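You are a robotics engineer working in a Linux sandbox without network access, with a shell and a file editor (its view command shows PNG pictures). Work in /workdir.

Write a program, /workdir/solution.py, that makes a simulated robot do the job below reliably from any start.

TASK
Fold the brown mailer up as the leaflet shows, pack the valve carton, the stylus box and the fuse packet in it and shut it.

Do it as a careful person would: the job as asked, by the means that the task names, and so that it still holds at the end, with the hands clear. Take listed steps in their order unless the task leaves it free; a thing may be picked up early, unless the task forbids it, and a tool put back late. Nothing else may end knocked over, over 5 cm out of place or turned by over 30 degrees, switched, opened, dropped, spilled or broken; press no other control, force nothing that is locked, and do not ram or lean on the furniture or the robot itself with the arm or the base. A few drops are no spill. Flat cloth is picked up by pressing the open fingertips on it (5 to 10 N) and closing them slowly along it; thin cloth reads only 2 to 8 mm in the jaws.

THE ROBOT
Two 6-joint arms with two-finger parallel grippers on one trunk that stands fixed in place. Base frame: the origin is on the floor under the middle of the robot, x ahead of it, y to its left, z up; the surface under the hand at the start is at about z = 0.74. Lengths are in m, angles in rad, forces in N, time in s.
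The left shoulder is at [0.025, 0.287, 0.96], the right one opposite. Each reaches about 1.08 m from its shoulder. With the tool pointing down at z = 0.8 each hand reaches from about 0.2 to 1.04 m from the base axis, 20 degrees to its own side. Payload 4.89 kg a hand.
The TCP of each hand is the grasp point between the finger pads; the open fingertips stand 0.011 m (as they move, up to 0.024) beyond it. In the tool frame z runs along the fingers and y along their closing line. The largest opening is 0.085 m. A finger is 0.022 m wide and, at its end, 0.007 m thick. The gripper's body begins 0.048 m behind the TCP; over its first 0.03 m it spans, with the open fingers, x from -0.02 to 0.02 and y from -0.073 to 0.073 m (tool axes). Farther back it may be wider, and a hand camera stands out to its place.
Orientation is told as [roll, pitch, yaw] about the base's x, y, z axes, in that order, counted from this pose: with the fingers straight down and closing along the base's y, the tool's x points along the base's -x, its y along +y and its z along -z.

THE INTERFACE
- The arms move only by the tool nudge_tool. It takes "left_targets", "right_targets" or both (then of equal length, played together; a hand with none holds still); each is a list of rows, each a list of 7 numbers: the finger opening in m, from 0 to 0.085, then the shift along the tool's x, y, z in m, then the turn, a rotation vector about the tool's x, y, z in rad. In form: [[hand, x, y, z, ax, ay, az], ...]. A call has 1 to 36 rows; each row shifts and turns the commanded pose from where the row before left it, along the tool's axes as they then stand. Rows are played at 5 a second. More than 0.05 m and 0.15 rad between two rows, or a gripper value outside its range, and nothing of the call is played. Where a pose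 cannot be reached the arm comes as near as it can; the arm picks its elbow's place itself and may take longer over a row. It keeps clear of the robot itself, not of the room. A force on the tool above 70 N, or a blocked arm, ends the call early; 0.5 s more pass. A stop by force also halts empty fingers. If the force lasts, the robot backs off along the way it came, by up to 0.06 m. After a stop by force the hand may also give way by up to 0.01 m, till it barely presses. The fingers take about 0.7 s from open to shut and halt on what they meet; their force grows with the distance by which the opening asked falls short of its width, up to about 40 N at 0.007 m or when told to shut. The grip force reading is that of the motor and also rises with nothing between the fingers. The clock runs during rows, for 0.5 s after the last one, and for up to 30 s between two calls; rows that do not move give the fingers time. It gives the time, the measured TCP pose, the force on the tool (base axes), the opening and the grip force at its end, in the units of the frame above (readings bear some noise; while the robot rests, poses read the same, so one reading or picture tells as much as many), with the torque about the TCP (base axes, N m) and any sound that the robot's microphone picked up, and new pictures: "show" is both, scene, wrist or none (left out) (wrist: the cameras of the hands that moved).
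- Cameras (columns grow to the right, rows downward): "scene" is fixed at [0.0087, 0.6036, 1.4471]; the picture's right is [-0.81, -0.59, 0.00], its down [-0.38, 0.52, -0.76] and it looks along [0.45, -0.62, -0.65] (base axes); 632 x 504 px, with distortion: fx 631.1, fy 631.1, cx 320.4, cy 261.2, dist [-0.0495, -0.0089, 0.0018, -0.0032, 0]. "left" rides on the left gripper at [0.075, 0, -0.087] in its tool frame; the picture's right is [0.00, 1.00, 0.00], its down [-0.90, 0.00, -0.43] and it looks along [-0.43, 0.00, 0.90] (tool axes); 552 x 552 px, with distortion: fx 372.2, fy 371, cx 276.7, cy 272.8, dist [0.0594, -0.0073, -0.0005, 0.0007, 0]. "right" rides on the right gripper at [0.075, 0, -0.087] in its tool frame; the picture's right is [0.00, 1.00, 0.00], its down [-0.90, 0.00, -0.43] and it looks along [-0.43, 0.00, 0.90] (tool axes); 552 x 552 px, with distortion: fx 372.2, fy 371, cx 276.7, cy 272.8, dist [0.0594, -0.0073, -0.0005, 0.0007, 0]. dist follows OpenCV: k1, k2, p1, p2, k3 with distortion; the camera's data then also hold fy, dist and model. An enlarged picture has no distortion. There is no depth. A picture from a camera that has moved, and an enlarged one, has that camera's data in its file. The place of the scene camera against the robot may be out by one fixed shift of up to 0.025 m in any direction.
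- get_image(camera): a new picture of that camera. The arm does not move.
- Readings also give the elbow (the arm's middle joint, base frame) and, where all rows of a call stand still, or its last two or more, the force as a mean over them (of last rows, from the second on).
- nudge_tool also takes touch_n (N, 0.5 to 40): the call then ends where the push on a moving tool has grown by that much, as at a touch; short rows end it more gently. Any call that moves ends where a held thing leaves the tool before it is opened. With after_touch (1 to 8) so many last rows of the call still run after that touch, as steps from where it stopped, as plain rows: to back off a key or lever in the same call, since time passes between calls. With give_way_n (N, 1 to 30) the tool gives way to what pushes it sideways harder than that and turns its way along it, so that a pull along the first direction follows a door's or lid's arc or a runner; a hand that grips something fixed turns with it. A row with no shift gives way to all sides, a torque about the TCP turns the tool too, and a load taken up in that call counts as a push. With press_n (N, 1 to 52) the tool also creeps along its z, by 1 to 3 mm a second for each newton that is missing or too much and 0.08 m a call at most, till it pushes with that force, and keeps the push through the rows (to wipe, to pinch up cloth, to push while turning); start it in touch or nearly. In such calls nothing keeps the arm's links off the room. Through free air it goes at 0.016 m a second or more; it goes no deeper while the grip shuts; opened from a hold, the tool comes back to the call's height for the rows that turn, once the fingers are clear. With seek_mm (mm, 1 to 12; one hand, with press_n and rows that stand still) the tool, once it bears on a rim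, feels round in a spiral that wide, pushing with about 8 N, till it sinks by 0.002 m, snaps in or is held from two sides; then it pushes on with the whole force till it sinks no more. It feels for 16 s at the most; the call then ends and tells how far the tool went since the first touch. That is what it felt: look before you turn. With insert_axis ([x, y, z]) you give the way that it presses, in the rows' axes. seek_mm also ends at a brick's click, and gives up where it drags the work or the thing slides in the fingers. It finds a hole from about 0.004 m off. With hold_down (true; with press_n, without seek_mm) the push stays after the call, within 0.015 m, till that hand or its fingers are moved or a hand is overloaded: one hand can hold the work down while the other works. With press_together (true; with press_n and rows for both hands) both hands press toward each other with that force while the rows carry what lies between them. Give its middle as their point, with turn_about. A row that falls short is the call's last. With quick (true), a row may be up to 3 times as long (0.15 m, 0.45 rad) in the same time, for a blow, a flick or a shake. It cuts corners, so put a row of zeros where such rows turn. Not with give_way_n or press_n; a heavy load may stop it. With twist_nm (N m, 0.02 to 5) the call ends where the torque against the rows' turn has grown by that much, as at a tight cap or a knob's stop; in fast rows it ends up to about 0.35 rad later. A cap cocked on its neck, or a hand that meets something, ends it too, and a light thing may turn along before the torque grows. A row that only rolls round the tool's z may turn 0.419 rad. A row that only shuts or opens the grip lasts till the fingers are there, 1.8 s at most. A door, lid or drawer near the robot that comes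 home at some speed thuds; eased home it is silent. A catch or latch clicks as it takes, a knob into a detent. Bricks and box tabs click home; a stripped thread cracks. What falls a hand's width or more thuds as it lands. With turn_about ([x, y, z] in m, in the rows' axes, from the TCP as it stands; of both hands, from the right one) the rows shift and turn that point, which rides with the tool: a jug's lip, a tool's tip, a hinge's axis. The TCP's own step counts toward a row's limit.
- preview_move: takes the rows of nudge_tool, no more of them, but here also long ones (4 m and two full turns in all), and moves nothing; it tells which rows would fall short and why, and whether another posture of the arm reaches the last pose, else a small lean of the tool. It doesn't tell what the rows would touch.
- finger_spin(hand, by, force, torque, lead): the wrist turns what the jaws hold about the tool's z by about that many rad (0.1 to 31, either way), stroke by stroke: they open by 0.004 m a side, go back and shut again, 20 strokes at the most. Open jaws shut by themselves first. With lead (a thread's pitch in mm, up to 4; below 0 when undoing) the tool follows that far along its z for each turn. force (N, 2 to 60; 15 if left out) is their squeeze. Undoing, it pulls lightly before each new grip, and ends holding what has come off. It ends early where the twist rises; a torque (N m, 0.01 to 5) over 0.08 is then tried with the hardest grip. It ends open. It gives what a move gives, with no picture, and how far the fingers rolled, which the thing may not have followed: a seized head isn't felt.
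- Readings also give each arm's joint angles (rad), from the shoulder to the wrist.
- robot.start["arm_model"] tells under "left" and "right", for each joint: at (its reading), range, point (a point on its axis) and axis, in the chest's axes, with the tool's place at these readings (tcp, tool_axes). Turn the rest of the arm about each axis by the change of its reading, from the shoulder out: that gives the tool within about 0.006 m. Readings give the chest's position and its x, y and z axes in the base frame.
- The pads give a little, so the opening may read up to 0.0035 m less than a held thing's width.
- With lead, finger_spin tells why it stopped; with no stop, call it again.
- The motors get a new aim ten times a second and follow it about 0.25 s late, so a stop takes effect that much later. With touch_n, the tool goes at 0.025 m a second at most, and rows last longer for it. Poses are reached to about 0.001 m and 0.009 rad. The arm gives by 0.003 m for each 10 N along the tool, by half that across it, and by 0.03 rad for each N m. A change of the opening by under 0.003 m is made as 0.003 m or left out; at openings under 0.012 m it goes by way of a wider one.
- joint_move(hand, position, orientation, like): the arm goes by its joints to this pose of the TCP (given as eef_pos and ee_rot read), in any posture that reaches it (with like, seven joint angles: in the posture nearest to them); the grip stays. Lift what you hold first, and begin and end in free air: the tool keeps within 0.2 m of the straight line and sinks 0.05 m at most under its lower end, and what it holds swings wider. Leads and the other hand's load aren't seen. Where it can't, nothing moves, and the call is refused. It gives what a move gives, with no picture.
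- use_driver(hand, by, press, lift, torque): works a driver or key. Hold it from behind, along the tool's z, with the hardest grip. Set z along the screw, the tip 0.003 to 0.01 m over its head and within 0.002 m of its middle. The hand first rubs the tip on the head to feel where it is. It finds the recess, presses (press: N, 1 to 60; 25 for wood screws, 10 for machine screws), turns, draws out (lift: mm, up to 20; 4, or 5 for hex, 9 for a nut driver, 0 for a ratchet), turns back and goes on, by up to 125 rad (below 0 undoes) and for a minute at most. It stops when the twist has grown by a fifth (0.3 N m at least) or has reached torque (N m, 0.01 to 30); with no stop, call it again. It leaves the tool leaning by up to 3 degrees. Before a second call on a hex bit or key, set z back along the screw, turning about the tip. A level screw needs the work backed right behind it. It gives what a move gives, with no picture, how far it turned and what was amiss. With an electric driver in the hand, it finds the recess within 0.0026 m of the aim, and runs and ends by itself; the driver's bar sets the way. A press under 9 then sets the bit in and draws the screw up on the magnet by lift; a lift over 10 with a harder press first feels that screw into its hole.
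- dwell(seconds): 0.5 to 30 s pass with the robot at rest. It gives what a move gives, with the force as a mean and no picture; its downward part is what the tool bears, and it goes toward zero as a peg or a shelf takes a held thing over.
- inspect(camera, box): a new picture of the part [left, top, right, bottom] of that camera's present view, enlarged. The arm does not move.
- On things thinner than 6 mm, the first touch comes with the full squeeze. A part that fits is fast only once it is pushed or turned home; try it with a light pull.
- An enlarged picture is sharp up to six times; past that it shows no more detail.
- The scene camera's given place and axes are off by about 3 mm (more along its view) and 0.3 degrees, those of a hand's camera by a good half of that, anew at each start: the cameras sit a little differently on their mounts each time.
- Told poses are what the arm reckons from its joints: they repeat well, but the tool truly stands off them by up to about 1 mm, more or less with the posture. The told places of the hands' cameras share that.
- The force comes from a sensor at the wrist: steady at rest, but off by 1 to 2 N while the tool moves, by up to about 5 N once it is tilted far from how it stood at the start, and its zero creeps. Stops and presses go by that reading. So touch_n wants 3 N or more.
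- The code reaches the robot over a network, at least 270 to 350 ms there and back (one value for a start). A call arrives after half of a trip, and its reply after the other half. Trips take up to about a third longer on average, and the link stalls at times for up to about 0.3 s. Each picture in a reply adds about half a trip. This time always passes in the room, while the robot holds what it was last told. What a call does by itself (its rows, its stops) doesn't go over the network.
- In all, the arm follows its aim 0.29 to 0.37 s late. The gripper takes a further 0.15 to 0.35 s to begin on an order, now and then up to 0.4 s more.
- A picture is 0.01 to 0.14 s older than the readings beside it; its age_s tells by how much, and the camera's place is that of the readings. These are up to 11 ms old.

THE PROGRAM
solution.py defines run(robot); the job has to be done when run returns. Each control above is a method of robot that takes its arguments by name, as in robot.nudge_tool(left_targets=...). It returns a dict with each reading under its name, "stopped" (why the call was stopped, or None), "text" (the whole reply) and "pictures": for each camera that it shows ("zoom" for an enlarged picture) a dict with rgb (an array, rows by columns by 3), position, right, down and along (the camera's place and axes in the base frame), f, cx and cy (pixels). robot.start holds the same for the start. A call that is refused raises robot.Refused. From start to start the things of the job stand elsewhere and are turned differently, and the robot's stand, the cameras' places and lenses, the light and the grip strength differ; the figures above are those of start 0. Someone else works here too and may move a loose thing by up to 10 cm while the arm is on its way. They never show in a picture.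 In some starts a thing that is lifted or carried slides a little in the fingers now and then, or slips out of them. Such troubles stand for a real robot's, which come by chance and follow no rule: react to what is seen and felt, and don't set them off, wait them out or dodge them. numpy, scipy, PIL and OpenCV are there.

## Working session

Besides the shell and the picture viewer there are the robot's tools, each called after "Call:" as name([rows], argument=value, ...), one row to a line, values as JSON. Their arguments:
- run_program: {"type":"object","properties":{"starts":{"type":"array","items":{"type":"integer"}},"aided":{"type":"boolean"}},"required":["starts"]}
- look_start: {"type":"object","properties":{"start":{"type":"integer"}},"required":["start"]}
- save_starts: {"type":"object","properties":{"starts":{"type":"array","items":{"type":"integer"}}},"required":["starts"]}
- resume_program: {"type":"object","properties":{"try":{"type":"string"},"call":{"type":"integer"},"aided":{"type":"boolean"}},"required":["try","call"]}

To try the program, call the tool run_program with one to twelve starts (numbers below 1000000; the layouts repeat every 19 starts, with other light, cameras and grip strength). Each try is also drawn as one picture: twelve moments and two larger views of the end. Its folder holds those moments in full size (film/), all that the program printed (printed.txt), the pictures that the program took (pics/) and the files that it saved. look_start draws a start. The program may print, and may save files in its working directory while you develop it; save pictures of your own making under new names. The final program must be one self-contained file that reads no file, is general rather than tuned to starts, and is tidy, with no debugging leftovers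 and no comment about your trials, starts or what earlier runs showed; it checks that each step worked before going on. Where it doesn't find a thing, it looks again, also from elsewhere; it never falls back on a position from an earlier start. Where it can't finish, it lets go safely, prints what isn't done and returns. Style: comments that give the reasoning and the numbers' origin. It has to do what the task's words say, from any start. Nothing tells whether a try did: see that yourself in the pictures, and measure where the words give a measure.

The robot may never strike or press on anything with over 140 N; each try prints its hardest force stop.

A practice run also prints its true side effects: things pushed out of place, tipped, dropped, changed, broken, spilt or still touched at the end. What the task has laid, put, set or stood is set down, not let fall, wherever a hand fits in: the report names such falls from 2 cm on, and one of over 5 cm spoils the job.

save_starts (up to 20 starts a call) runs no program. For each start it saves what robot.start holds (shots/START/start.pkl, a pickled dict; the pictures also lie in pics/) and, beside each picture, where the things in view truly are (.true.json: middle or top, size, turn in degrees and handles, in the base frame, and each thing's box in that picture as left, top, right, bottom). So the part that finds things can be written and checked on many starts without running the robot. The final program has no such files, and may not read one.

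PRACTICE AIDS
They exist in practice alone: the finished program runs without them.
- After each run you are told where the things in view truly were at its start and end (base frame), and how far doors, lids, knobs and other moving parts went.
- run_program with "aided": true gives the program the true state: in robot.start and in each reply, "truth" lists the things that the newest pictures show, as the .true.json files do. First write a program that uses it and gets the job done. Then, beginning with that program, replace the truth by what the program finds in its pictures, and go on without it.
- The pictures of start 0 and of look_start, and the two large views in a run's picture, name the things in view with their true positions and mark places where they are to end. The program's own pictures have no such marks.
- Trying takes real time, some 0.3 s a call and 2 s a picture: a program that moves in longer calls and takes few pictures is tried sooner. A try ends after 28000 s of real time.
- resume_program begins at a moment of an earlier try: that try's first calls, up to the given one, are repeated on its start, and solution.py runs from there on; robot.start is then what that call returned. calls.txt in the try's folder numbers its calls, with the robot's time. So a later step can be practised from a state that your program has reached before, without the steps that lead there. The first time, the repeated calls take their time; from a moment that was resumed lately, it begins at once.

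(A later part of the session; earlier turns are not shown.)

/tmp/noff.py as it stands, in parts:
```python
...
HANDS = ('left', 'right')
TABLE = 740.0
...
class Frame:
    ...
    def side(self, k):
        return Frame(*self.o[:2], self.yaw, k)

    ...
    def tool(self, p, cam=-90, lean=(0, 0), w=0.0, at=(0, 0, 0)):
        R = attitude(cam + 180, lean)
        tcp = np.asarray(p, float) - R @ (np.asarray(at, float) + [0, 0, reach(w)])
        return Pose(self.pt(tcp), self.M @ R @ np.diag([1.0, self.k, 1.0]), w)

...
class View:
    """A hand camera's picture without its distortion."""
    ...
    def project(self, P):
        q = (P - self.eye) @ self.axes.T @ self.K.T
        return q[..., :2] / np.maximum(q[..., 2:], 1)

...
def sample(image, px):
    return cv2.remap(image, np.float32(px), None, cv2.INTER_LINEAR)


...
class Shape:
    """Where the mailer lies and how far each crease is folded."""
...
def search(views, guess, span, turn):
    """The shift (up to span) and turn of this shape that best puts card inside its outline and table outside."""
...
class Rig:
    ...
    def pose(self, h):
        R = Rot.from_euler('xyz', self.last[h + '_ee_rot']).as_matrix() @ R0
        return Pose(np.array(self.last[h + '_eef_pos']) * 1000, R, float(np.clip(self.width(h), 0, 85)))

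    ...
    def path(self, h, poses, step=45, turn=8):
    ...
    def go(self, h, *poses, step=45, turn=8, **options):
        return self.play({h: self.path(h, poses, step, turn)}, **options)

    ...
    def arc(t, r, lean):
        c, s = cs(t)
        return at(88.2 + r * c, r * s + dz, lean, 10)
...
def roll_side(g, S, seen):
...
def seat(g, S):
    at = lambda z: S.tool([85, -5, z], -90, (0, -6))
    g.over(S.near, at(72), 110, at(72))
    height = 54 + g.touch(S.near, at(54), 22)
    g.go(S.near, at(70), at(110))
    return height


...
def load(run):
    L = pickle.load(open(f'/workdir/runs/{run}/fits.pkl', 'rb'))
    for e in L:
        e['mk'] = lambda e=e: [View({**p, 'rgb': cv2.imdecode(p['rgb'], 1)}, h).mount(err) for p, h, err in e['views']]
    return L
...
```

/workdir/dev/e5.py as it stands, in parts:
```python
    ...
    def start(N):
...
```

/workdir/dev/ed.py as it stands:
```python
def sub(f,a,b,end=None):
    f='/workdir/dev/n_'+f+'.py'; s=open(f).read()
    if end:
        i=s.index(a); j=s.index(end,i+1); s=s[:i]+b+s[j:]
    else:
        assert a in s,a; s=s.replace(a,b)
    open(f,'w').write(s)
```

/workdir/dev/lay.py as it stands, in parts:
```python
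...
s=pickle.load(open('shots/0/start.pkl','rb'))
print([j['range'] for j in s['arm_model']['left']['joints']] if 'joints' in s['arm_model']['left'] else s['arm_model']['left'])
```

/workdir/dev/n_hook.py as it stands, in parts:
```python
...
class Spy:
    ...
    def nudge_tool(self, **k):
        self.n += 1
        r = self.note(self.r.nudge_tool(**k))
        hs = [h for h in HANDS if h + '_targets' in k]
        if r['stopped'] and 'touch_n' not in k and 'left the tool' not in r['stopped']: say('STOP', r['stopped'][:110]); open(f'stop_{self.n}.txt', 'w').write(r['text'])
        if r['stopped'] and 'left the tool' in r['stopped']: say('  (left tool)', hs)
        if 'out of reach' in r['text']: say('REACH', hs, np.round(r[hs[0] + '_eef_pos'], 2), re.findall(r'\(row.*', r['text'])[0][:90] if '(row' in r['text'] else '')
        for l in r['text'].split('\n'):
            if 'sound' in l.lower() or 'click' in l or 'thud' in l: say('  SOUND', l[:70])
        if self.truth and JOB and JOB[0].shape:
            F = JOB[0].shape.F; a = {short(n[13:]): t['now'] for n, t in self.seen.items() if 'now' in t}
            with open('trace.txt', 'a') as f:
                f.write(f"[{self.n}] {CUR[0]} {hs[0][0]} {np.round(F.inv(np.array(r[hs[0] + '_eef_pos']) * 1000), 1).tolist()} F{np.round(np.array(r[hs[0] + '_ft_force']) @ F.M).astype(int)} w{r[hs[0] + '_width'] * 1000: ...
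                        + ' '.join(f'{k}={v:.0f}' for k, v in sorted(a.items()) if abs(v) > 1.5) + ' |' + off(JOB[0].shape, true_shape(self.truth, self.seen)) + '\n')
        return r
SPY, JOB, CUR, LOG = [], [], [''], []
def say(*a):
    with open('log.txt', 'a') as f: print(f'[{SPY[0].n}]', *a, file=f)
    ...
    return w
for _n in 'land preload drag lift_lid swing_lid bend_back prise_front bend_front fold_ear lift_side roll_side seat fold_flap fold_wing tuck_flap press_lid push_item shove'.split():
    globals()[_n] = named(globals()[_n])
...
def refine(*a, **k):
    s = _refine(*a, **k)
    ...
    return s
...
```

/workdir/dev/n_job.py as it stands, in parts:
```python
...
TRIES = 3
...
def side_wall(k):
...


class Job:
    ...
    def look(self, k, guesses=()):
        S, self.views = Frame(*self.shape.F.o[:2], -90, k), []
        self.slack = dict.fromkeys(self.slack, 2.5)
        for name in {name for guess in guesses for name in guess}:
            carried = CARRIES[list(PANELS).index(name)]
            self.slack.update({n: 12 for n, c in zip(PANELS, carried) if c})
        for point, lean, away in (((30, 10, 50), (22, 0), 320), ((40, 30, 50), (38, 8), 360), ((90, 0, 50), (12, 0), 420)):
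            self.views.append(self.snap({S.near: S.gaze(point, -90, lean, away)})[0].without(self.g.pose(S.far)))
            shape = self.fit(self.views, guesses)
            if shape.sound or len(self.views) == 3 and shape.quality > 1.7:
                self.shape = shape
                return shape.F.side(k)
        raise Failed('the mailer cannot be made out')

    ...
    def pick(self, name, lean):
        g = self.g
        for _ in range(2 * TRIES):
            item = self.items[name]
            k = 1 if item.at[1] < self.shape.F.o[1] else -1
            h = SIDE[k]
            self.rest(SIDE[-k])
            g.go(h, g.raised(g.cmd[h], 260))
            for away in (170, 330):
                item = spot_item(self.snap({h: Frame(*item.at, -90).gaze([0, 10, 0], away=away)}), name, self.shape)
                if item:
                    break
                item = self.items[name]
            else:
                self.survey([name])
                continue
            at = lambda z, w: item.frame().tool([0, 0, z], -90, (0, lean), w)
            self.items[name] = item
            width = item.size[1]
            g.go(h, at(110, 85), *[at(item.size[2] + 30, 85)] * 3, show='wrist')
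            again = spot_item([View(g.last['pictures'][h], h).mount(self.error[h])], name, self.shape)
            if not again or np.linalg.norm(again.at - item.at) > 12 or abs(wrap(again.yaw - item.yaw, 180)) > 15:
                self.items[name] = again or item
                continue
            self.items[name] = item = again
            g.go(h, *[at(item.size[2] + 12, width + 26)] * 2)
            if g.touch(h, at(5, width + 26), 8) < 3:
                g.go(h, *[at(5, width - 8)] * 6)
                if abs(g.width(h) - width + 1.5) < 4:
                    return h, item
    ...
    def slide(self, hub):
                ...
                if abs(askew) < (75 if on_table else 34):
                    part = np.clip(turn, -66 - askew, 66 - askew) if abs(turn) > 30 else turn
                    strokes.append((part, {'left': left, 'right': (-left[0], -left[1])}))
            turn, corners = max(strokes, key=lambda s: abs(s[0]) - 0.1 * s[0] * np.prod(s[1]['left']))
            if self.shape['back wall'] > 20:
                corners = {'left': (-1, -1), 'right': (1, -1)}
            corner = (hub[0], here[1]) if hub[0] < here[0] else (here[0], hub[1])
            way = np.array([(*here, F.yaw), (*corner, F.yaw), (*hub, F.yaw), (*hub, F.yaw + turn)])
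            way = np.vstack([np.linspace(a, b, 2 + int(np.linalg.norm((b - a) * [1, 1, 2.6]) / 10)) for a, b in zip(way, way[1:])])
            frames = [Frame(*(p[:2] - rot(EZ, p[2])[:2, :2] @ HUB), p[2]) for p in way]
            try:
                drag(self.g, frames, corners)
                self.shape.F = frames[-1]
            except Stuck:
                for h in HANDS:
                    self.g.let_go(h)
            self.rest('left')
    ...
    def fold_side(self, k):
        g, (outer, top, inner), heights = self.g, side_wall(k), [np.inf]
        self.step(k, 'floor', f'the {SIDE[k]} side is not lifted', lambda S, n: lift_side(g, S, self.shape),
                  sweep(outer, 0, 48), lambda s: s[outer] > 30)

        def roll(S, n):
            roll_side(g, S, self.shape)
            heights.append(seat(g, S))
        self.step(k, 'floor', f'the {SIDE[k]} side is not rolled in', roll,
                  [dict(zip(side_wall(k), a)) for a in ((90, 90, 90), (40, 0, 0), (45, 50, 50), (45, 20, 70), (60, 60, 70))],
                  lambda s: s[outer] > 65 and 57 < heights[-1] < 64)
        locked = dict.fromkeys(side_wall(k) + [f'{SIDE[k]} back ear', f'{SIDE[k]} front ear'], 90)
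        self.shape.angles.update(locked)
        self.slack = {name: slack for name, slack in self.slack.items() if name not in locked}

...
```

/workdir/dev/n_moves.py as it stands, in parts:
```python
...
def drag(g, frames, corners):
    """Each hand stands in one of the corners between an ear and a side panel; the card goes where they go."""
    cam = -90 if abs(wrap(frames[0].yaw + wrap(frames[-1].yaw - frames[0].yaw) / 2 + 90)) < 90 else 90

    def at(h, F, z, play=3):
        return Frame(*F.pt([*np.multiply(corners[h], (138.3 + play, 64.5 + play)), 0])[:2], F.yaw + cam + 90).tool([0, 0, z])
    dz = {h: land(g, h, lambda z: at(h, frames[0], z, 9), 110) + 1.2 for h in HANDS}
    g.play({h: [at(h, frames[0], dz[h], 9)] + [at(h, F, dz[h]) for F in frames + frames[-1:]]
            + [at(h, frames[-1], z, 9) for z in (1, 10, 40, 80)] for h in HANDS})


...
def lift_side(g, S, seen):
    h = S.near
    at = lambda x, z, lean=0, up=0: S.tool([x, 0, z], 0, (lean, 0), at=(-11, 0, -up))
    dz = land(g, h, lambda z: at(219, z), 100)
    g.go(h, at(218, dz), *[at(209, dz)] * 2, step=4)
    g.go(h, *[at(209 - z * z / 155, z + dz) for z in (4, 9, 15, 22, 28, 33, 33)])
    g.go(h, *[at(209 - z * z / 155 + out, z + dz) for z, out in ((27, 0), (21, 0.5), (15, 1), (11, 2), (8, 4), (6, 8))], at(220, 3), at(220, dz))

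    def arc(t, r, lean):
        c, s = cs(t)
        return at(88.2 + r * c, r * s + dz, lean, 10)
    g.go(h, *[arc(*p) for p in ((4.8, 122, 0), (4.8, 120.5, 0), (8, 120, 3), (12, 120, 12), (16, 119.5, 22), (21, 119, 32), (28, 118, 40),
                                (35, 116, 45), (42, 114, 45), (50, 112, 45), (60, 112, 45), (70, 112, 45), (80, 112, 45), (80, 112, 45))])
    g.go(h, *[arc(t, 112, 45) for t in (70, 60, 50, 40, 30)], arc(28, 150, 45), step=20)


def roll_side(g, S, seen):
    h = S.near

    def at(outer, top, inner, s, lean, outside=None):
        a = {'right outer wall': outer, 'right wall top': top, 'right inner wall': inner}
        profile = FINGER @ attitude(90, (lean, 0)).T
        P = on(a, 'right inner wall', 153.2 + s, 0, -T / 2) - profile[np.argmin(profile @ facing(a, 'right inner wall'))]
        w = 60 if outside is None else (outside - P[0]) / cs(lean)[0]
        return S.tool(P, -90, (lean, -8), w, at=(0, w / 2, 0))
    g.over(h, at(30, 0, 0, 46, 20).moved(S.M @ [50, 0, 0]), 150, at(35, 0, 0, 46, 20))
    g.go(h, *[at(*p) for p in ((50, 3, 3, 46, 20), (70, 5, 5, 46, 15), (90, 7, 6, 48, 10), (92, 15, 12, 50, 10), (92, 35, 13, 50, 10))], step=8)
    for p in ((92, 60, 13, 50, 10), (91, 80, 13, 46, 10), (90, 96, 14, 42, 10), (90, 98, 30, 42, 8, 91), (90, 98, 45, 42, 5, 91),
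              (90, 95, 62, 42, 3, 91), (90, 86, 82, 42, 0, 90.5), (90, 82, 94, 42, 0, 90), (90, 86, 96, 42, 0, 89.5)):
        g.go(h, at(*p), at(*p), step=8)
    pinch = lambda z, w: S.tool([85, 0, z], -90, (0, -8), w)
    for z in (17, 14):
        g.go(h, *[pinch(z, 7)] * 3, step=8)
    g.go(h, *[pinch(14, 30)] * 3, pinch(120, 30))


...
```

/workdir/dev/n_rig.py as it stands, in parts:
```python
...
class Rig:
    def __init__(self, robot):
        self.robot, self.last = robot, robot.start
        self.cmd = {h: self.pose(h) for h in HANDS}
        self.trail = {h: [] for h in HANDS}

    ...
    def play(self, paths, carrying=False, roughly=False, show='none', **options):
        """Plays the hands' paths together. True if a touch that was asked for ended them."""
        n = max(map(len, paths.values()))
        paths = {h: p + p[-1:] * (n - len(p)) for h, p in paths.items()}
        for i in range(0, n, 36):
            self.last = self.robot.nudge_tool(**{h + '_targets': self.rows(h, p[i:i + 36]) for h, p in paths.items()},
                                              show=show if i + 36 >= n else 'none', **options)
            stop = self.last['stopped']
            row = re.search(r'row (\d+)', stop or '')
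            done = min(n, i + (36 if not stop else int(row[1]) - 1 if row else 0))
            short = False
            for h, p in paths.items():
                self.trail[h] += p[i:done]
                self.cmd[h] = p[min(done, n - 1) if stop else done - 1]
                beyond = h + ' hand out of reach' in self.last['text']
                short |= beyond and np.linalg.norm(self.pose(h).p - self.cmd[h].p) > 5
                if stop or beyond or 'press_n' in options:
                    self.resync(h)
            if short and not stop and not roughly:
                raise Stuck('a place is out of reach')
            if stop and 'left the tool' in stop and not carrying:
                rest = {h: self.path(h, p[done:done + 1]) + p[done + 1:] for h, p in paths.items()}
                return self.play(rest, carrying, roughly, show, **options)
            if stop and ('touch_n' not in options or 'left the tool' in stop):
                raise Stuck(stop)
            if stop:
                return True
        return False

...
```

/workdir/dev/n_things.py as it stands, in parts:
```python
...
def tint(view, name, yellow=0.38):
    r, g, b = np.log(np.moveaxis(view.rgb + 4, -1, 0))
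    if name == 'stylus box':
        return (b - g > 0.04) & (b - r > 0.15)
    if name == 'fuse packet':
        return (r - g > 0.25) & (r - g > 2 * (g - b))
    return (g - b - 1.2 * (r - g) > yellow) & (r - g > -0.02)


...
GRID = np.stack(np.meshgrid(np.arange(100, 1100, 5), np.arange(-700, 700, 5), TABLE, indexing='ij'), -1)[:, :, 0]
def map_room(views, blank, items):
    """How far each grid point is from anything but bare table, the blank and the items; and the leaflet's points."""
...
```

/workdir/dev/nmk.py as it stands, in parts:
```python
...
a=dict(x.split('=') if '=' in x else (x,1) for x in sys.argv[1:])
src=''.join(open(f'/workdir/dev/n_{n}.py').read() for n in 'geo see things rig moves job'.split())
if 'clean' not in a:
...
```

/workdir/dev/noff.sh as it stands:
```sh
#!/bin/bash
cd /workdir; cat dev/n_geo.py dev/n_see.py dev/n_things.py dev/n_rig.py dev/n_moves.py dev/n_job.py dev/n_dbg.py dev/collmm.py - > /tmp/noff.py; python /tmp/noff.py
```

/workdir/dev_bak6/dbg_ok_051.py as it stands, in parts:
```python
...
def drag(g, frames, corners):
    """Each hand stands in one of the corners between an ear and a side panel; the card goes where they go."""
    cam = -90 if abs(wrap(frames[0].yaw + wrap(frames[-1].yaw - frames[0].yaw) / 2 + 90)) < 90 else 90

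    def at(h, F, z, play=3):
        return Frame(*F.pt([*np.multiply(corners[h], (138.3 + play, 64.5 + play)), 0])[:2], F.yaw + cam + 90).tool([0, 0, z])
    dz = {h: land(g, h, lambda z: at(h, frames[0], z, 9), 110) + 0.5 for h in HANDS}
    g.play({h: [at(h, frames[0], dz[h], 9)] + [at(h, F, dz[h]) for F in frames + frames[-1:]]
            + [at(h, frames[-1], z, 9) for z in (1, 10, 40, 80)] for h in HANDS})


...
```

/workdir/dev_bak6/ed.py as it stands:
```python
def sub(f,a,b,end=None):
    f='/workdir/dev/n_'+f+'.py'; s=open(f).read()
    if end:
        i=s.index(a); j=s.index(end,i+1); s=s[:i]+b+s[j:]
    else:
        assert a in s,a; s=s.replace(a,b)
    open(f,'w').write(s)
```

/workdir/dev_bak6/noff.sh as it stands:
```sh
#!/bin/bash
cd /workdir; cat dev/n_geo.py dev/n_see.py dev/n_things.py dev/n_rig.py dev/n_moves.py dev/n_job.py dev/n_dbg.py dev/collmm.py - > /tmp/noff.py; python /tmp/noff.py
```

```bash
cd /workdir; ls runs/059_start73/film runs/059_start73/pics | tr '\n' ' '; python - <<'E'
from PIL import Image
import glob
fs=sorted(glob.glob('/workdir/runs/059_start73/film/*.png'))
print(fs[-4:], Image.open(fs[-1]).size)
im=Image.open('/workdir/runs/059_start73/film.png'); print(im.size)
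E
```

```text
runs/059_start73/film: 00_0s.png 01_18s.png 02_33s.png 03_46s.png 04_60s.png 05_73s.png 06_86s.png 07_99s.png 08_112s.png 09_127s.png 10_142s.png 11_155s.png  runs/059_start73/pics: 000_left.json 000_left.png 000_right.json 000_right.png 000_scene.json 000_scene.png 002_left.json 002_left.png 002_right.json 002_right.png 003_left.json 003_left.png 003_right.json 003_right.png 007_right.json 007_right.png 008_right.json 008_right.png 010_right.json 010_right.png 011_right.json 011_right.png 013_right.json 013_right.png 014_right.json 014_right.png 017_left.json 017_left.png 019_left.json 019_left.png 020_left.json 020_left.png 022_left.json 022_left.png 023_left.json 023_left.png 025_left.json 025_left.png 029_right.json 029_right.png 030_right.json 030_right.png 044_left.json 044_left.png 045_left.json 045_left.png 059_right.json 059_right.png 060_right.json 060_right.png 072_right.json 072_right.png 073_right.json 073_right.png ['/workdir/runs/059_start73/film/08_112s.png', '/workdir/runs/059_start73/film/09_127s.png', '/workdir/runs/059_start73/film/10_142s.png', '/workdir/runs/059_start73/film/11_155s.png'] (640, 400)
(1280, 1000)
```

View /workdir/runs/059_start73/film.png

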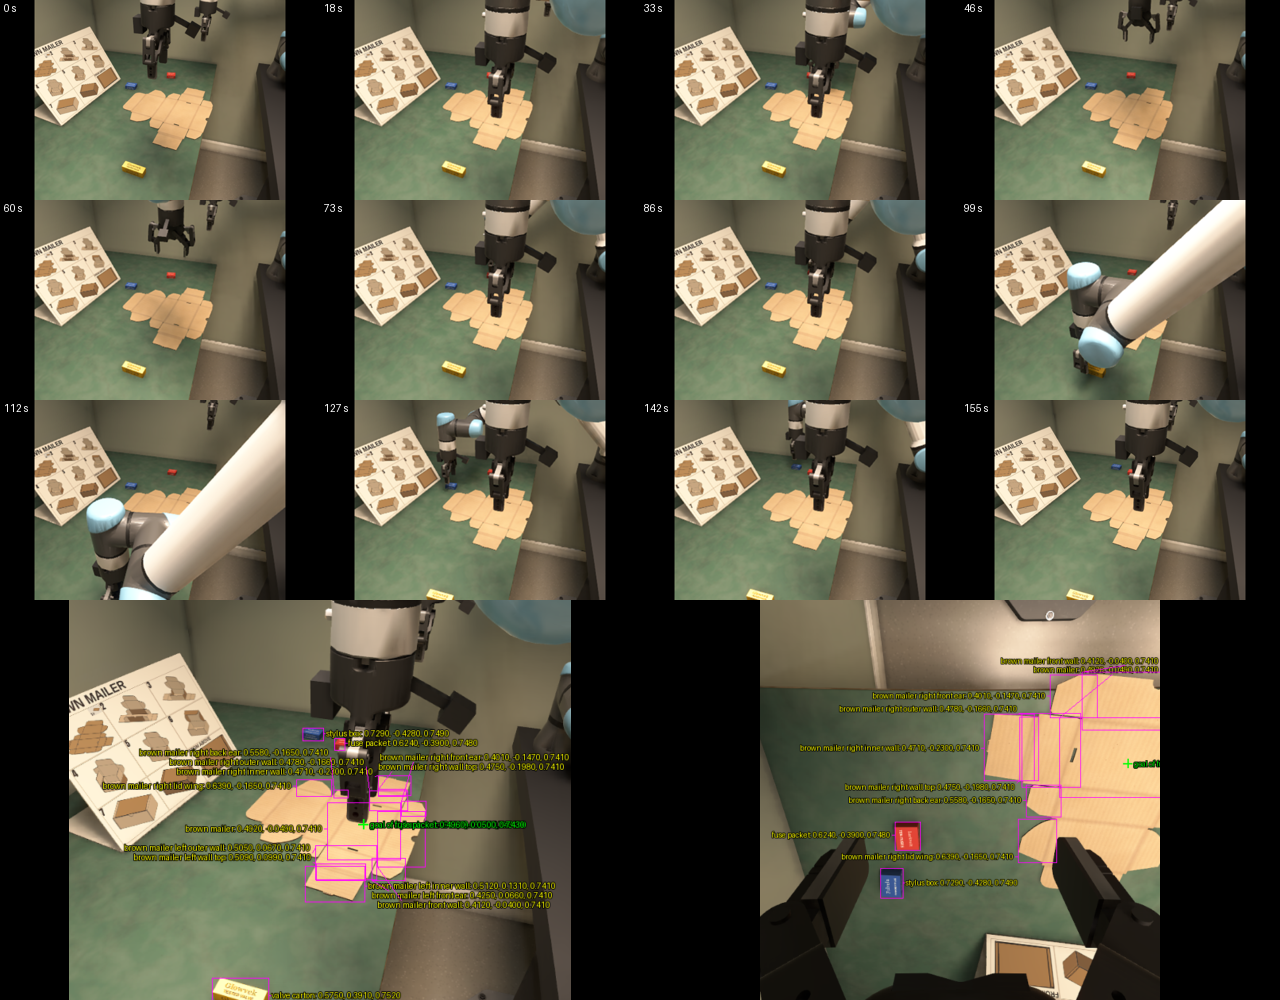

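```bash
cd /workdir; ls shots | tr '\n' ' '; cat > /tmp/t1.py <<'E'
import json,glob
from PIL import Image
s=pickle.load(open('/workdir/shots/0/start.pkl','rb')) if glob.glob('/workdir/shots/0/start.pkl') else pickle.load(open(glob.glob('/workdir/shots/*/start.pkl')[0],'rb'))
am=s['arm_model']['right']
print(am.keys() if isinstance(am,dict) else len(am))
print(json.dumps(am)[:1500]); print(s['right_eef_pos'], s['right_elbow'])
def view(run,name):
    j=json.load(open(f'/workdir/runs/{run}/pics/{name}.json')); j['rgb']=np.array(Image.open(f'/workdir/runs/{run}/pics/{name}.png').convert('RGB')); return View(j,'x')
ims=[]
for run in ('059_start73','059_start74','059_start69'):
    vs=[view(run,n) for n in ('002_left','002_right','003_left','003_right')]
    G=np.stack(np.meshgrid(np.arange(1100,100,-2.5), np.arange(900,-900,-2.5), TABLE, indexing='ij'), -1)[:, :, 0]
    im=np.zeros((*G.shape[:2],3),np.float32)
    for v in vs:
        a=sample(v.rgb,v.project(G)); better=(a[...,1]-a[...,2]>im[...,1]-im[...,2]); im[better]=a[better]
    im=im[...,::-1].clip(0,255).astype(np.uint8).copy()
    for y in range(-800,801,100): cv2.putText(im,str(y//100),(int((900-y)/2.5)-5,395),0,0.4,(0,255,255))
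    ims.append(im)
cv2.imwrite('/tmp/a.png',np.vstack(ims))
E
dev/noff.sh < /tmp/t1.py
```

```text
0 1 10 11 12 13 14 15 16 17 18 2 3 4 5 6 7 8 9 dict_keys(['at', 'range', 'point', 'axis', 'slides', 'tcp', 'tool_axes'])
{"at": [-0.24923, -0.20996, 0.0, 1.92073, 1.71199, 1.57272, -0.24906], "range": [[-2.96706, 2.96706], [-1.65806, 1.95477], [0.0, 0.0], [0.03491, 2.86234], [-1.15192, 4.76475], [-2.96706, 2.96706], [-3.05433, 3.05433]], "point": [[0.06, -0.42, 0.0], [0.094, -0.2863, 0.0], [0.094, -0.2863, 0.0], [-0.0241, -0.3914, 0.4157], [0.352, -0.4871, 0.361], [0.3834, -0.364, 0.361], [0.4803, -0.3889, 0.2611]], "axis": [[0.0, 0.0, 1.0], [0.2466, 0.9691, 0.0], [0.0, 0.0, 0.0], [0.2466, 0.9691, 0.0], [-0.2466, -0.9691, 0.0], [-0.9691, 0.2466, -0.0011], [0.0006, -0.0022, -1.0]], "slides": [false, false, false, false, false, false, false], "tcp": [0.4804, -0.3892, 0.119], "tool_axes": [[-1.0, 0.0001, -0.0006], [0.0001, 1.0, -0.0022], [0.0006, -0.0022, -1.0]]}
[0.4806, -0.389, 1.0789] [-0.0241, -0.3908, 1.376]
```

View /tmp/a.png

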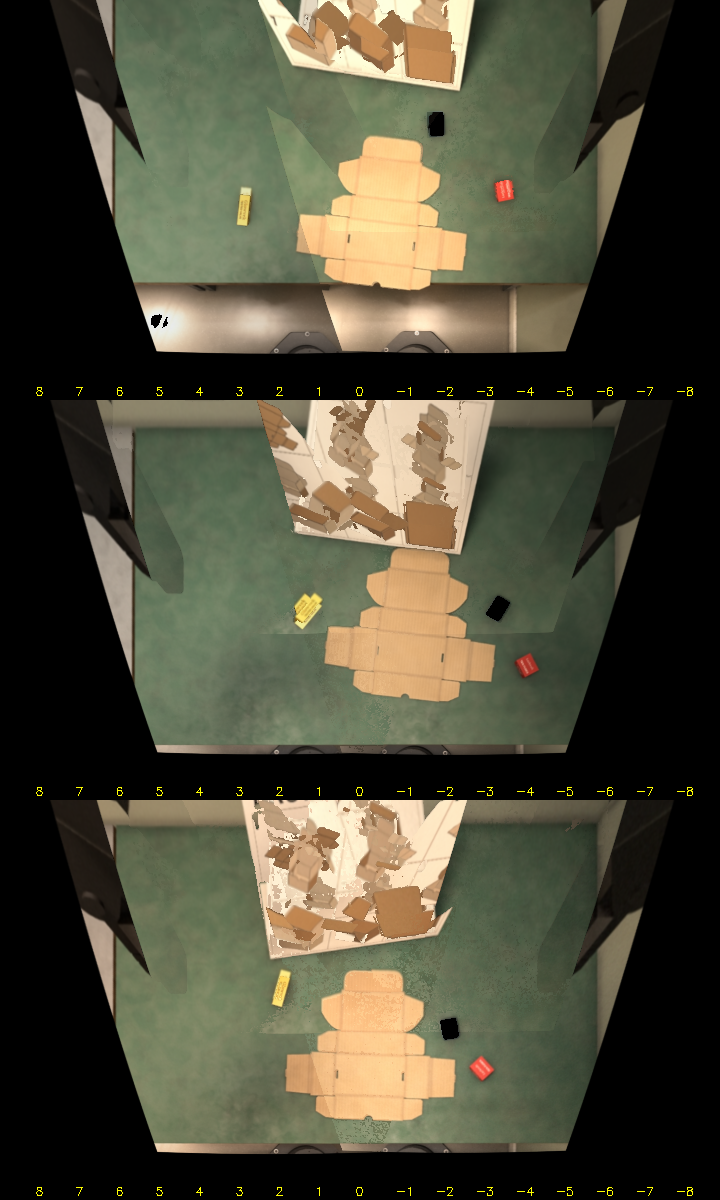

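```bash
cd /workdir; cat > /tmp/t1.py <<'E'
import json,glob,os
from PIL import Image
def view(run,name):
    j=json.load(open(f'{run}/pics/{name}.json')); j['rgb']=np.array(Image.open(f'{run}/pics/{name}.png').convert('RGB')); return View(j,'x')
for run in sorted(glob.glob('/workdir/runs/05[2679]_*'),key=lambda r:int(r.split('start')[1])%19):
    if not os.path.exists(run+'/pics/003_right.png'): continue
    vs=[view(run,n) for n in ('002_left','002_right','003_left','003_right')]
    blank = refine(vs, search(vs, Shape(Frame(480, 0, 0), {}), 240, 180), {})
    free,leaf=map_room(vs,blank,[])
    edge = GRID[np.argmax((free[:, np.abs(GRID[0, :, 1]) < 200] > 0).mean(1) > 0.5), 0, 0]
    rows=(GRID[:,0,0]>max(edge+20,450))&(GRID[:,0,0]<750)
    share=(free[rows]>0).mean(0); ys=GRID[0,share>0.3,1]; y2=GRID[0,share>0.1,1]; y3=GRID[0,share>0.6,1]
    print(run[-11:],int(run.split('start')[1])%19,'edge',edge,'ends',ys.min(),ys.max(),'|',y2.min(),y2.max(),'|',y3.min(),y3.max(),'leaf x',leaf[:,0].min(),'y',leaf[:,1].min(),leaf[:,1].max())
fs=sorted(glob.glob('/workdir/runs/059_start69/pics/*left.png'))[-2:]
v=[view('/workdir/runs/059_start69',os.path.basename(f)[:-4]) for f in fs]
cv2.imwrite('/tmp/a.png',np.vstack([np.hstack([x.rgb[...,::-1],np.dstack([tint(x,'valve carton')*255,x.kind[...,1]*255,x.kind[...,0]*255])]) for x in v]).clip(0,255).astype(np.uint8))
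E
dev/noff.sh < /tmp/t1.py
```

```text
052_start19 0 edge 245.0 ends -650.0 510.0 | -670.0 510.0 | -625.0 510.0 leaf x 705.0 y -415.0 415.0
052_start20 1 edge 295.0 ends -585.0 610.0 | -585.0 610.0 | -585.0 610.0 leaf x 740.0 y -215.0 215.0
059_start58 1 edge 295.0 ends -585.0 615.0 | -585.0 615.0 | -585.0 615.0 leaf x 740.0 y -215.0 215.0
059_start59 2 edge 295.0 ends -590.0 610.0 | -590.0 610.0 | -590.0 610.0 leaf x 755.0 y -105.0 355.0
057_start41 3 edge 245.0 ends -635.0 560.0 | -635.0 560.0 | -625.0 560.0 leaf x 735.0 y -335.0 350.0
056_start41 3 edge 245.0 ends -635.0 560.0 | -635.0 560.0 | -625.0 560.0 leaf x 735.0 y -335.0 350.0
/052_start4 4 edge 220.0 ends -650.0 515.0 | -665.0 515.0 | -620.0 515.0 leaf x 625.0 y -415.0 415.0
057_start23 4 edge 220.0 ends -650.0 515.0 | -670.0 515.0 | -625.0 515.0 leaf x 625.0 y -415.0 415.0
056_start23 4 edge 220.0 ends -650.0 515.0 | -670.0 515.0 | -625.0 515.0 leaf x 625.0 y -415.0 415.0
056_start43 5 edge 220.0 ends -645.0 565.0 | -645.0 565.0 | -625.0 565.0 leaf x 635.0 y -290.0 415.0
056_start44 6 edge 245.0 ends -635.0 560.0 | -635.0 560.0 | -625.0 560.0 leaf x 675.0 y -365.0 415.0
/052_start7 7 edge 220.0 ends -590.0 610.0 | -590.0 610.0 | -590.0 610.0 leaf x 665.0 y -255.0 415.0
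056_start46 8 edge 220.0 ends -635.0 560.0 | -635.0 560.0 | -620.0 560.0 leaf x 650.0 y -415.0 140.0
057_start47 9 edge 445.0 ends -640.0 560.0 | -640.0 560.0 | -630.0 560.0 leaf x 935.0 y -250.0 200.0
056_start47 9 edge 445.0 ends -640.0 560.0 | -640.0 560.0 | -630.0 560.0 leaf x 935.0 y -250.0 200.0
059_start67 10 edge 345.0 ends -640.0 560.0 | -640.0 560.0 | -625.0 560.0 leaf x 805.0 y -175.0 295.0
057_start49 11 edge 395.0 ends -590.0 610.0 | -590.0 610.0 | -590.0 610.0 leaf x 850.0 y -125.0 315.0
059_start69 12 edge 245.0 ends -590.0 610.0 | -590.0 610.0 | -590.0 610.0 leaf x 705.0 y -260.0 415.0
057_start51 13 edge 345.0 ends -640.0 565.0 | -640.0 565.0 | -625.0 565.0 leaf x 790.0 y -335.0 115.0
059_start71 14 edge 290.0 ends -585.0 610.0 | -585.0 610.0 | -585.0 610.0 leaf x 760.0 y -120.0 355.0
057_start53 15 edge 220.0 ends -585.0 615.0 | -585.0 615.0 | -585.0 615.0 leaf x 665.0 y -415.0 415.0
059_start73 16 edge 390.0 ends -590.0 610.0 | -590.0 610.0 | -590.0 610.0 leaf x 880.0 y -280.0 160.0
059_start74 17 edge 240.0 ends -635.0 560.0 | -635.0 560.0 | -625.0 560.0 leaf x 720.0 y -330.0 415.0
059_start75 18 edge 295.0 ends -635.0 560.0 | -640.0 560.0 | -625.0 560.0 leaf x 770.0 y -170.0 305.0
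```

View /tmp/a.png

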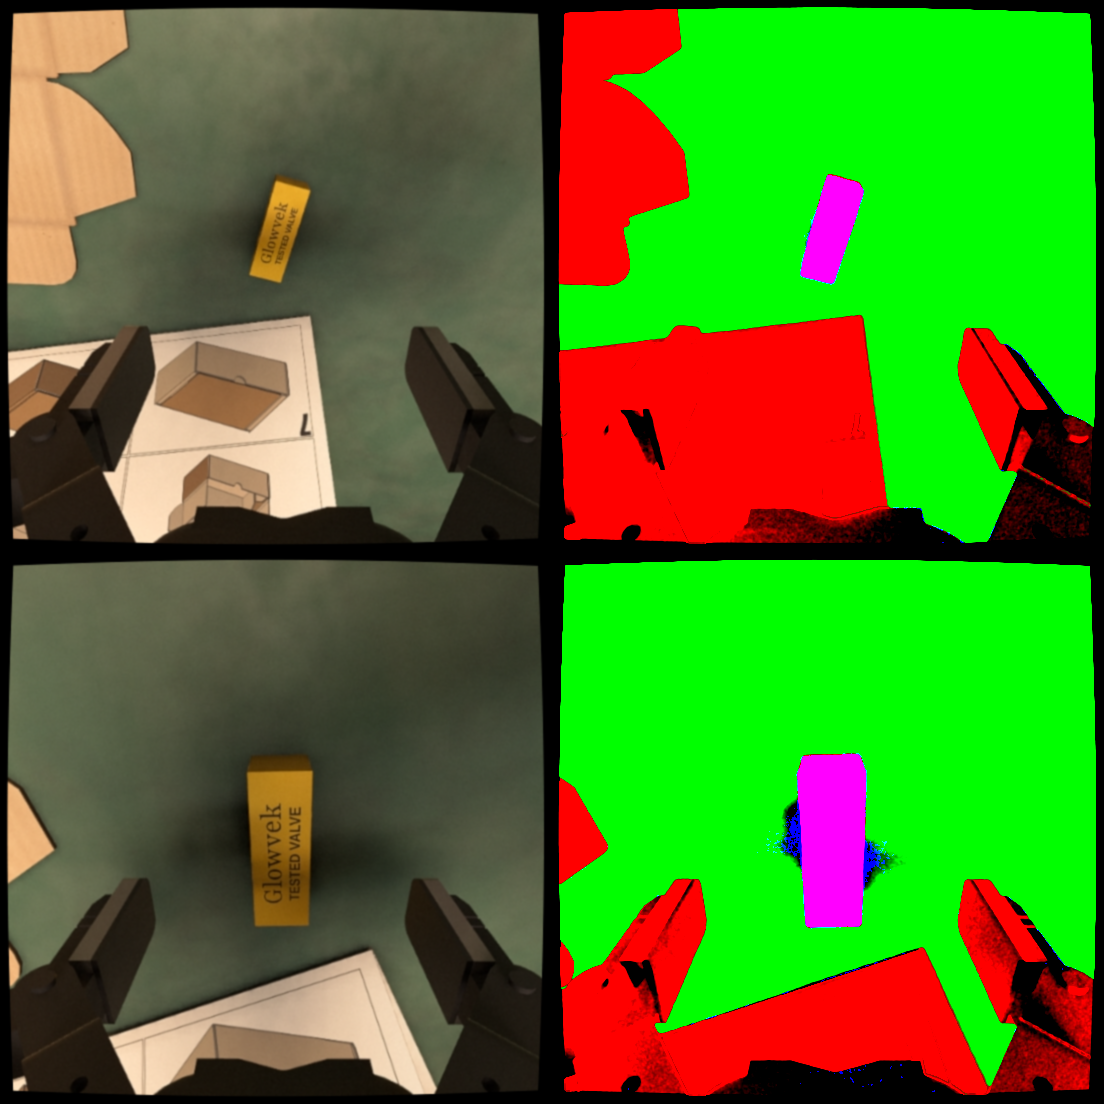

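```bash
cd /workdir; for r in 059_start58:247:268 059_start59:220:241; do IFS=: read d a b <<< $r; echo $d; awk -F'[][]' -v a=$a -v b=$b '$2>=a && $2<=b' runs/$d/trace.txt | sed -E 's/L[a-z]+=-?[0-9]+ //g' | cut -c1-150; done; grep -h -B3 " seat [0-9]" runs/05[2679]_*/log.txt | grep -E "click|seat [0-9]" | awk '{printf "%s ", $1; if ($2=="seat") print $3}' | awk '{print NF, $0}' | sed -E 's/[][]//g' | awk '{ if (NF==4) printf "%d:%s ", $3-$2, $4; else printf "none:%s ", $3}'
```

```text
059_start58
[247] lift_side r [153.6, -24.8, 357.2] F[-1  0  0] w85 Rbe=90 Rfe=91 b=90 f=89 |-1.1,-3.1,+0.4
[248] roll_side r [223.8, -1.5, 62.0] F[0 0 1] w60 Rfe=91 Rin=5 b=90 f=89 |-1.0,-2.5,+0.4
[249] roll_side r [84.8, -1.3, 110.7] F[2 0 1] w61 Rin=17 Rout=90 Rtop=32 b=90 f=89 |-1.1,-2.5,+0.5
[250] roll_side r [71.8, -1.6, 89.2] F[0 0 2] w60 Rfe=91 Rin=17 Rout=90 Rtop=60 b=90 f=89 |-1.0,-2.6,+0.5
[251] roll_side r [67.7, -1.1, 72.2] F[ 0 -1  2] w60 Rbe=90 Rfe=91 Rin=16 Rout=90 Rtop=78 b=90 f=89 |-1.1,-2.7,+0.6
[252] roll_side r [74.0, -1.6, 59.8] F[-3  1  2] w61 Rbe=90 Rfe=91 Rin=18 Rout=86 Rtop=93 b=90 f=89 |-1.1,-2.8,+0.6
[253] roll_side r [72.7, -2.6, 53.0] F[0 1 2] w44 Rbe=90 Rfe=90 Rin=30 Rout=88 Rtop=97 b=90 f=89 |-1.1,-2.8,+0.6
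[254] roll_side r [75.7, -1.7, 48.0] F[1 0 4] w35 Rbe=90 Rfe=90 Rin=44 Rout=89 Rtop=98 b=90 f=89 |-1.1,-2.9,+0.5
[255] roll_side r [79.3, -2.3, 45.0] F[1 2 0] w26 Rbe=90 Rfe=90 Rin=58 Rout=89 Rtop=98 b=90 f=89 |-1.1,-2.9,+0.5
[256] roll_side r [79.4, -2.7, 44.9] F[1 3 2] w26 Rbe=89 Rfe=90 Rin=58 Rout=89 Rtop=98 b=90 f=89 |-1.1,-2.9,+0.5
[257] roll_side r [80.3, -2.9, 45.0] F[-3  1  2] w23 Rbe=89 Rfe=89 Rin=63 Rout=89 Rtop=98 b=90 f=89 |-1.1,-2.9,+0.5
[258] roll_side r [81.9, -2.9, 45.3] F[-4  2  5] w20 Rbe=89 Rfe=89 Rin=79 Rout=89 Rtop=86 b=90 f=89 |-1.2,-2.9,+0.5
[259] roll_side r [83.7, -2.9, 45.4] F[-5  0  8] w16 Rbe=89 Rfe=89 Rin=93 Rout=89 Rtop=77 b=90 f=89 |-1.2,-3.0,+0.4
[260] roll_side r [83.8, -2.9, 45.4] F[-3  0 10] w16 Rbe=89 Rfe=89 Rin=95 Rout=89 Rtop=76 b=90 f=89 |-1.2,-3.0,+0.4
[261] roll_side r [84.0, -2.8, 45.3] F[-2 -2 17] w16 Rbe=89 Rfe=89 Rin=96 Rout=89 Rtop=75 b=90 f=89 |-1.2,-3.0,+0.4
[262] roll_side r [85.6, -3.1, 143.1] F[0 0 0] w30 Rin=108 Rtop=70 b=90 f=89 |-1.3,-3.0,+0.3
[263] seat r [84.9, -7.6, 96.3] F[0 0 1] w0 Rin=108 Rout=90 Rtop=70 b=90 f=89 |-1.3,-3.0,+0.4
[264] seat r [84.4, -7.0, 87.0] F[-1 -4 21] w0 Rfe=90 Rin=108 Rout=90 Rtop=70 b=90 f=89 |-1.4,-3.1,+0.3
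[265] seat r [85.7, -7.7, 134.0] F[0 0 0] w0 Rin=108 Rtop=70 b=90 f=89 |-1.4,-3.0,+0.3
[266] seat r [153.1, -24.5, 357.0] F[-1  0  1] w85 Rfe=90 Rin=108 Rout=90 b=90 f=89 |-1.4,-3.1,+0.3
[267] - l [-26.4, -3.7, 37.4] F[ 0  0 -1] w0 Rfe=90 Rin=108 Rtop=70 b=90 f=89 |-0.5,-1.8,+0.4
[268] - l [-26.7, -3.8, 153.2] F[ 0  0 -1] w0 b=90 f=89 |-0.6,-1.8,+0.4
059_start59
[220] lift_side r [239.7, 1.3, 71.7] F[-1 -2  1] w0 Rbe=91 Rfe=89 Rtop=2 b=89 f=89 |-1.7,-2.3,+0.5
[221] lift_side r [153.3, -23.6, 355.6] F[ 0 -1  1] w85 Rbe=91 Rfe=89 Rout=39 b=89 f=89 |-2.0,-2.5,+0.5
[222] roll_side r [224.5, -1.1, 60.8] F[ 0 -1  0] w60 Rbe=91 Rfe=89 Rout=39 Rtop=2 b=89 f=89 |-1.4,-1.7,+0.4
[223] roll_side r [85.6, -0.7, 109.0] F[ 1 -1  1] w60 Rbe=91 Rfe=90 Rin=13 Rout=90 Rtop=36 b=89 f=89 |-1.4,-1.8,+0.4
[224] roll_side r [73.3, -0.7, 87.4] F[ 0 -1  2] w60 Rbe=91 Rfe=90 Rin=13 Rout=90 Rtop=65 b=89 f=89 |-1.5,-1.9,+0.5
[225] roll_side r [68.1, -0.7, 71.0] F[0 0 2] w60 Rbe=91 Rfe=90 Rin=11 Rout=90 Rtop=84 b=89 f=89 |-1.5,-2.0,+0.5
[226] roll_side r [75.1, -1.0, 58.1] F[-2 -1  2] w61 Rbe=89 Rfe=89 Rin=17 Rout=87 Rtop=96 b=89 f=89 |-1.6,-2.0,+0.5
[227] roll_side r [73.6, -0.7, 51.6] F[-1  0  2] w44 Rbe=89 Rfe=89 Rin=31 Rout=88 Rtop=99 b=89 f=89 |-1.6,-2.0,+0.6
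[228] roll_side r [75.9, -1.6, 45.7] F[-1 -2  2] w36 Rbe=89 Rfe=89 Rin=45 Rout=89 Rtop=98 b=89 f=89 |-1.5,-2.0,+0.6
[229] roll_side r [79.6, -1.3, 42.7] F[-2 -1  3] w27 Rbe=89 Rfe=89 Rin=58 Rout=89 Rtop=98 b=89 f=89 |-1.5,-2.1,+0.5
[230] roll_side r [80.4, -2.0, 42.3] F[-4  2  0] w22 Rbe=89 Rfe=89 Rin=72 Rout=89 Rtop=91 b=89 f=89 |-1.6,-2.0,+0.6
[231] roll_side r [83.8, -1.9, 43.6] F[-2  0  5] w16 Rbe=89 Rfe=89 Rin=97 Rout=89 Rtop=74 b=89 f=89 |-1.8,-2.0,+0.6
[232] roll_side r [86.5, -1.8, 43.4] F[-1  0  9] w9 Rbe=90 Rfe=90 Rin=111 Rout=90 Rtop=69 b=89 f=89 |-1.8,-2.2,+0.5
[233] roll_side r [86.4, -1.7, 43.1] F[ 1 -3 10] w10 Rbe=90 Rfe=90 Rin=108 Rout=90 Rtop=73 b=89 f=89 |-1.8,-2.2,+0.5
[234] roll_side r [86.4, -1.6, 42.2] F[ 1 -2 15] w10 Rbe=90 Rfe=90 Rin=100 Rout=90 Rtop=81 b=89 f=89 |-1.8,-2.1,+0.5
[235] roll_side r [86.3, -1.7, 141.6] F[ 0 -1  0] w30 Rin=98 Rout=90 Rtop=81 b=89 f=89 |-1.9,-2.2,+0.5
[236] seat r [86.3, -5.8, 94.7] F[0 0 0] w0 Rbe=89 Rfe=89 Rin=98 Rout=90 Rtop=81 b=89 f=89 |-1.8,-2.2,+0.5
[237] seat r [85.2, -6.0, 84.9] F[-1 -4 21] w0 Rbe=90 Rfe=90 Rin=85 Rout=90 Rtop=94 b=89 f=89 |-1.8,-2.2,+0.4
[238] seat r [85.8, -6.1, 132.2] F[ 0 -1  0] w0 Rfe=89 Rin=85 Rout=90 Rtop=94 b=89 f=89 |-2.0,-2.2,+0.4
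[239] seat r [153.2, -23.8, 355.3] F[-1 -1  1] w85 Rbe=89 Rfe=89 Rin=85 Rout=90 Rtop=94 b=89 f=89 |-1.9,-2.2,+0.5
[240] - l [-26.1, -1.9, 38.2] F[0 0 0] w0 Rfe=89 Rin=85 Rout=90 Rtop=94 b=89 f=89 |-0.6,-1.3,+0.6
[241] - l [-26.4, -1.8, 153.9] F[0 0 0] w0 Rin=85 Rtop=94 b=89 f=89 |-0.6,-1.4,+0.5
1:60.9 6:60.9 1:60.9 1:60.5 4:60.8 5:61.2 5:60.8 5:60.6 4:61.1 7:60.9 4:60.7 6:60.2 3:61.1 4:62.0 5:60.6 4:61.0 4:61.0 4:60.6 5:60.8 4:61.1 4:60.6 6:60.7 5:61.2 6:61.8 6:61.1 none:62.9 4:61.0 4:60.8 6:60.9 6:61.1 4:60.7 1:60.9 6:60.8 6:60.7 4:61.1 6:61.5 
```

```bash
cd /workdir; cat > /tmp/e.py <<'E'
import sys; sys.path.insert(0,'/workdir/dev')
from ed import sub
sub('moves',"at(h, frames[0], z, 9), 110) + 1.2","at(h, frames[0], z, 9), 110) + 0.5")
sub('job',"[1, 1, 2.6]) / 10))","[1, 1, 2.6]) / 7))")
sub('moves',"arc(28, 150, 45), step=20)","arc(28, 145, 32), step=20)")
sub('job',"((40, 30, 50), (38, 8), 360)","((40, 30, 50), (34, 8), 340)")
sub('moves',"""    pinch = lambda z, w: S.tool([85, 0, z], -90, (0, -8), w)
    for z in (17, 14):
        g.go(h, *[pinch(z, 7)] * 3, step=8)
    g.go(h, *[pinch(14, 30)] * 3, pinch(120, 30))
""","""

def pinch_side(g, S, afresh):
    h = S.near
    at = lambda z, w: S.tool([85, 0, z], -90, (0, -8), w)
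    if afresh:
        g.go(h, *[at(110, 60)] * 4)
        g.go(h, at(19, 60), *[at(19, 30)] * 3, *[at(19, 7)] * 5, step=12)
    for z in (17, 14):
        g.go(h, *[at(z, 7)] * 3, step=8)
    g.go(h, *[at(14, 30)] * 3, at(120, 30))
""")
sub('job',"""        def roll(S, n):
            roll_side(g, S, self.shape)
            heights.append(seat(g, S))
""","""        def roll(S, n):
            roll_side(g, S, self.shape)
            for again in range(TRIES):
                pinch_side(g, S, again)
                heights.append(seat(g, S))
                if g.clicks > clicks or not 57 < heights[-1] < 70:
                    break
""")
sub('job',"g, (outer, top, inner), heights = self.g, side_wall(k), [np.inf]","g, outer, heights, clicks = self.g, side_wall(k)[0], [np.inf], self.g.clicks")
sub('job',"57 < heights[-1] < 64)","57 < heights[-1] < (64 if g.clicks > clicks else 61.5))")
sub('rig',"self.robot, self.last = robot, robot.start","self.robot, self.last, self.clicks = robot, robot.start, 0")
sub('rig',"            stop = self.last['stopped']\n","            stop = self.last['stopped']\n            self.clicks += bool(re.search('heard:.*click', self.last['text']))\n")
sub('hook',"roll_side seat","roll_side pinch_side seat")
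sub('hook',"        for l in r['text'].split('\\n'):\n","        for l in r['text'].split('\\n'):\n            if 'leant' in l: say('LEANT', l[:80])\n")
# shadows
sub('things',"> yellow) & (r - g > -0.02)","> yellow) & (r - g > -0.02) & (r > np.log(45))")
sub('job',"""        for _ in range(2 * TRIES):
            item = self.items[name]
""","""        for attempt in range(2 * TRIES):
            item = self.items[name]
""")
sub('job',"""            if not again or np.linalg""","""            again = again or attempt % 2 and item
            if not again or np.linalg""")
E
python /tmp/e.py; cat > dev/t_pinch.py <<'E'

def _sides(self):
    g = self.g; SPY[0].n = 265
    for h in HANDS: g.cmd[h] = g.pose(h)
    self.holder = 'left'; self.shape.F = Frame(486, -8, -85.3)
    self.shape.F = Frame(*FIT)
    S = self.shape.F.side(1)
    for again in (1, 2):
        pinch_side(g, S, again); seat(g, S); say('clicks', g.clicks)
        if g.clicks: break
Job.sides = _sides
E
dev/noff.sh <<'E' >> dev/t_pinch.py
e=[x for x in load('059_start58') if x['n']==247][0]; print('FIT =',tuple(map(float,e['fit'][0])))
E
python dev/nmk.py from=runs/059_start58/state_sides.pkl until=sides test=dev/t_pinch.py; sed -n 262,267p runs/059_start58/calls.txt
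```

```text
resume at call 193
262 953.4 s nudge_tool
263 955.2 s nudge_tool
264 958.1 s nudge_tool
265 959.5 s nudge_tool
266 963.7 s nudge_tool
267 966.2 s nudge_tool
```

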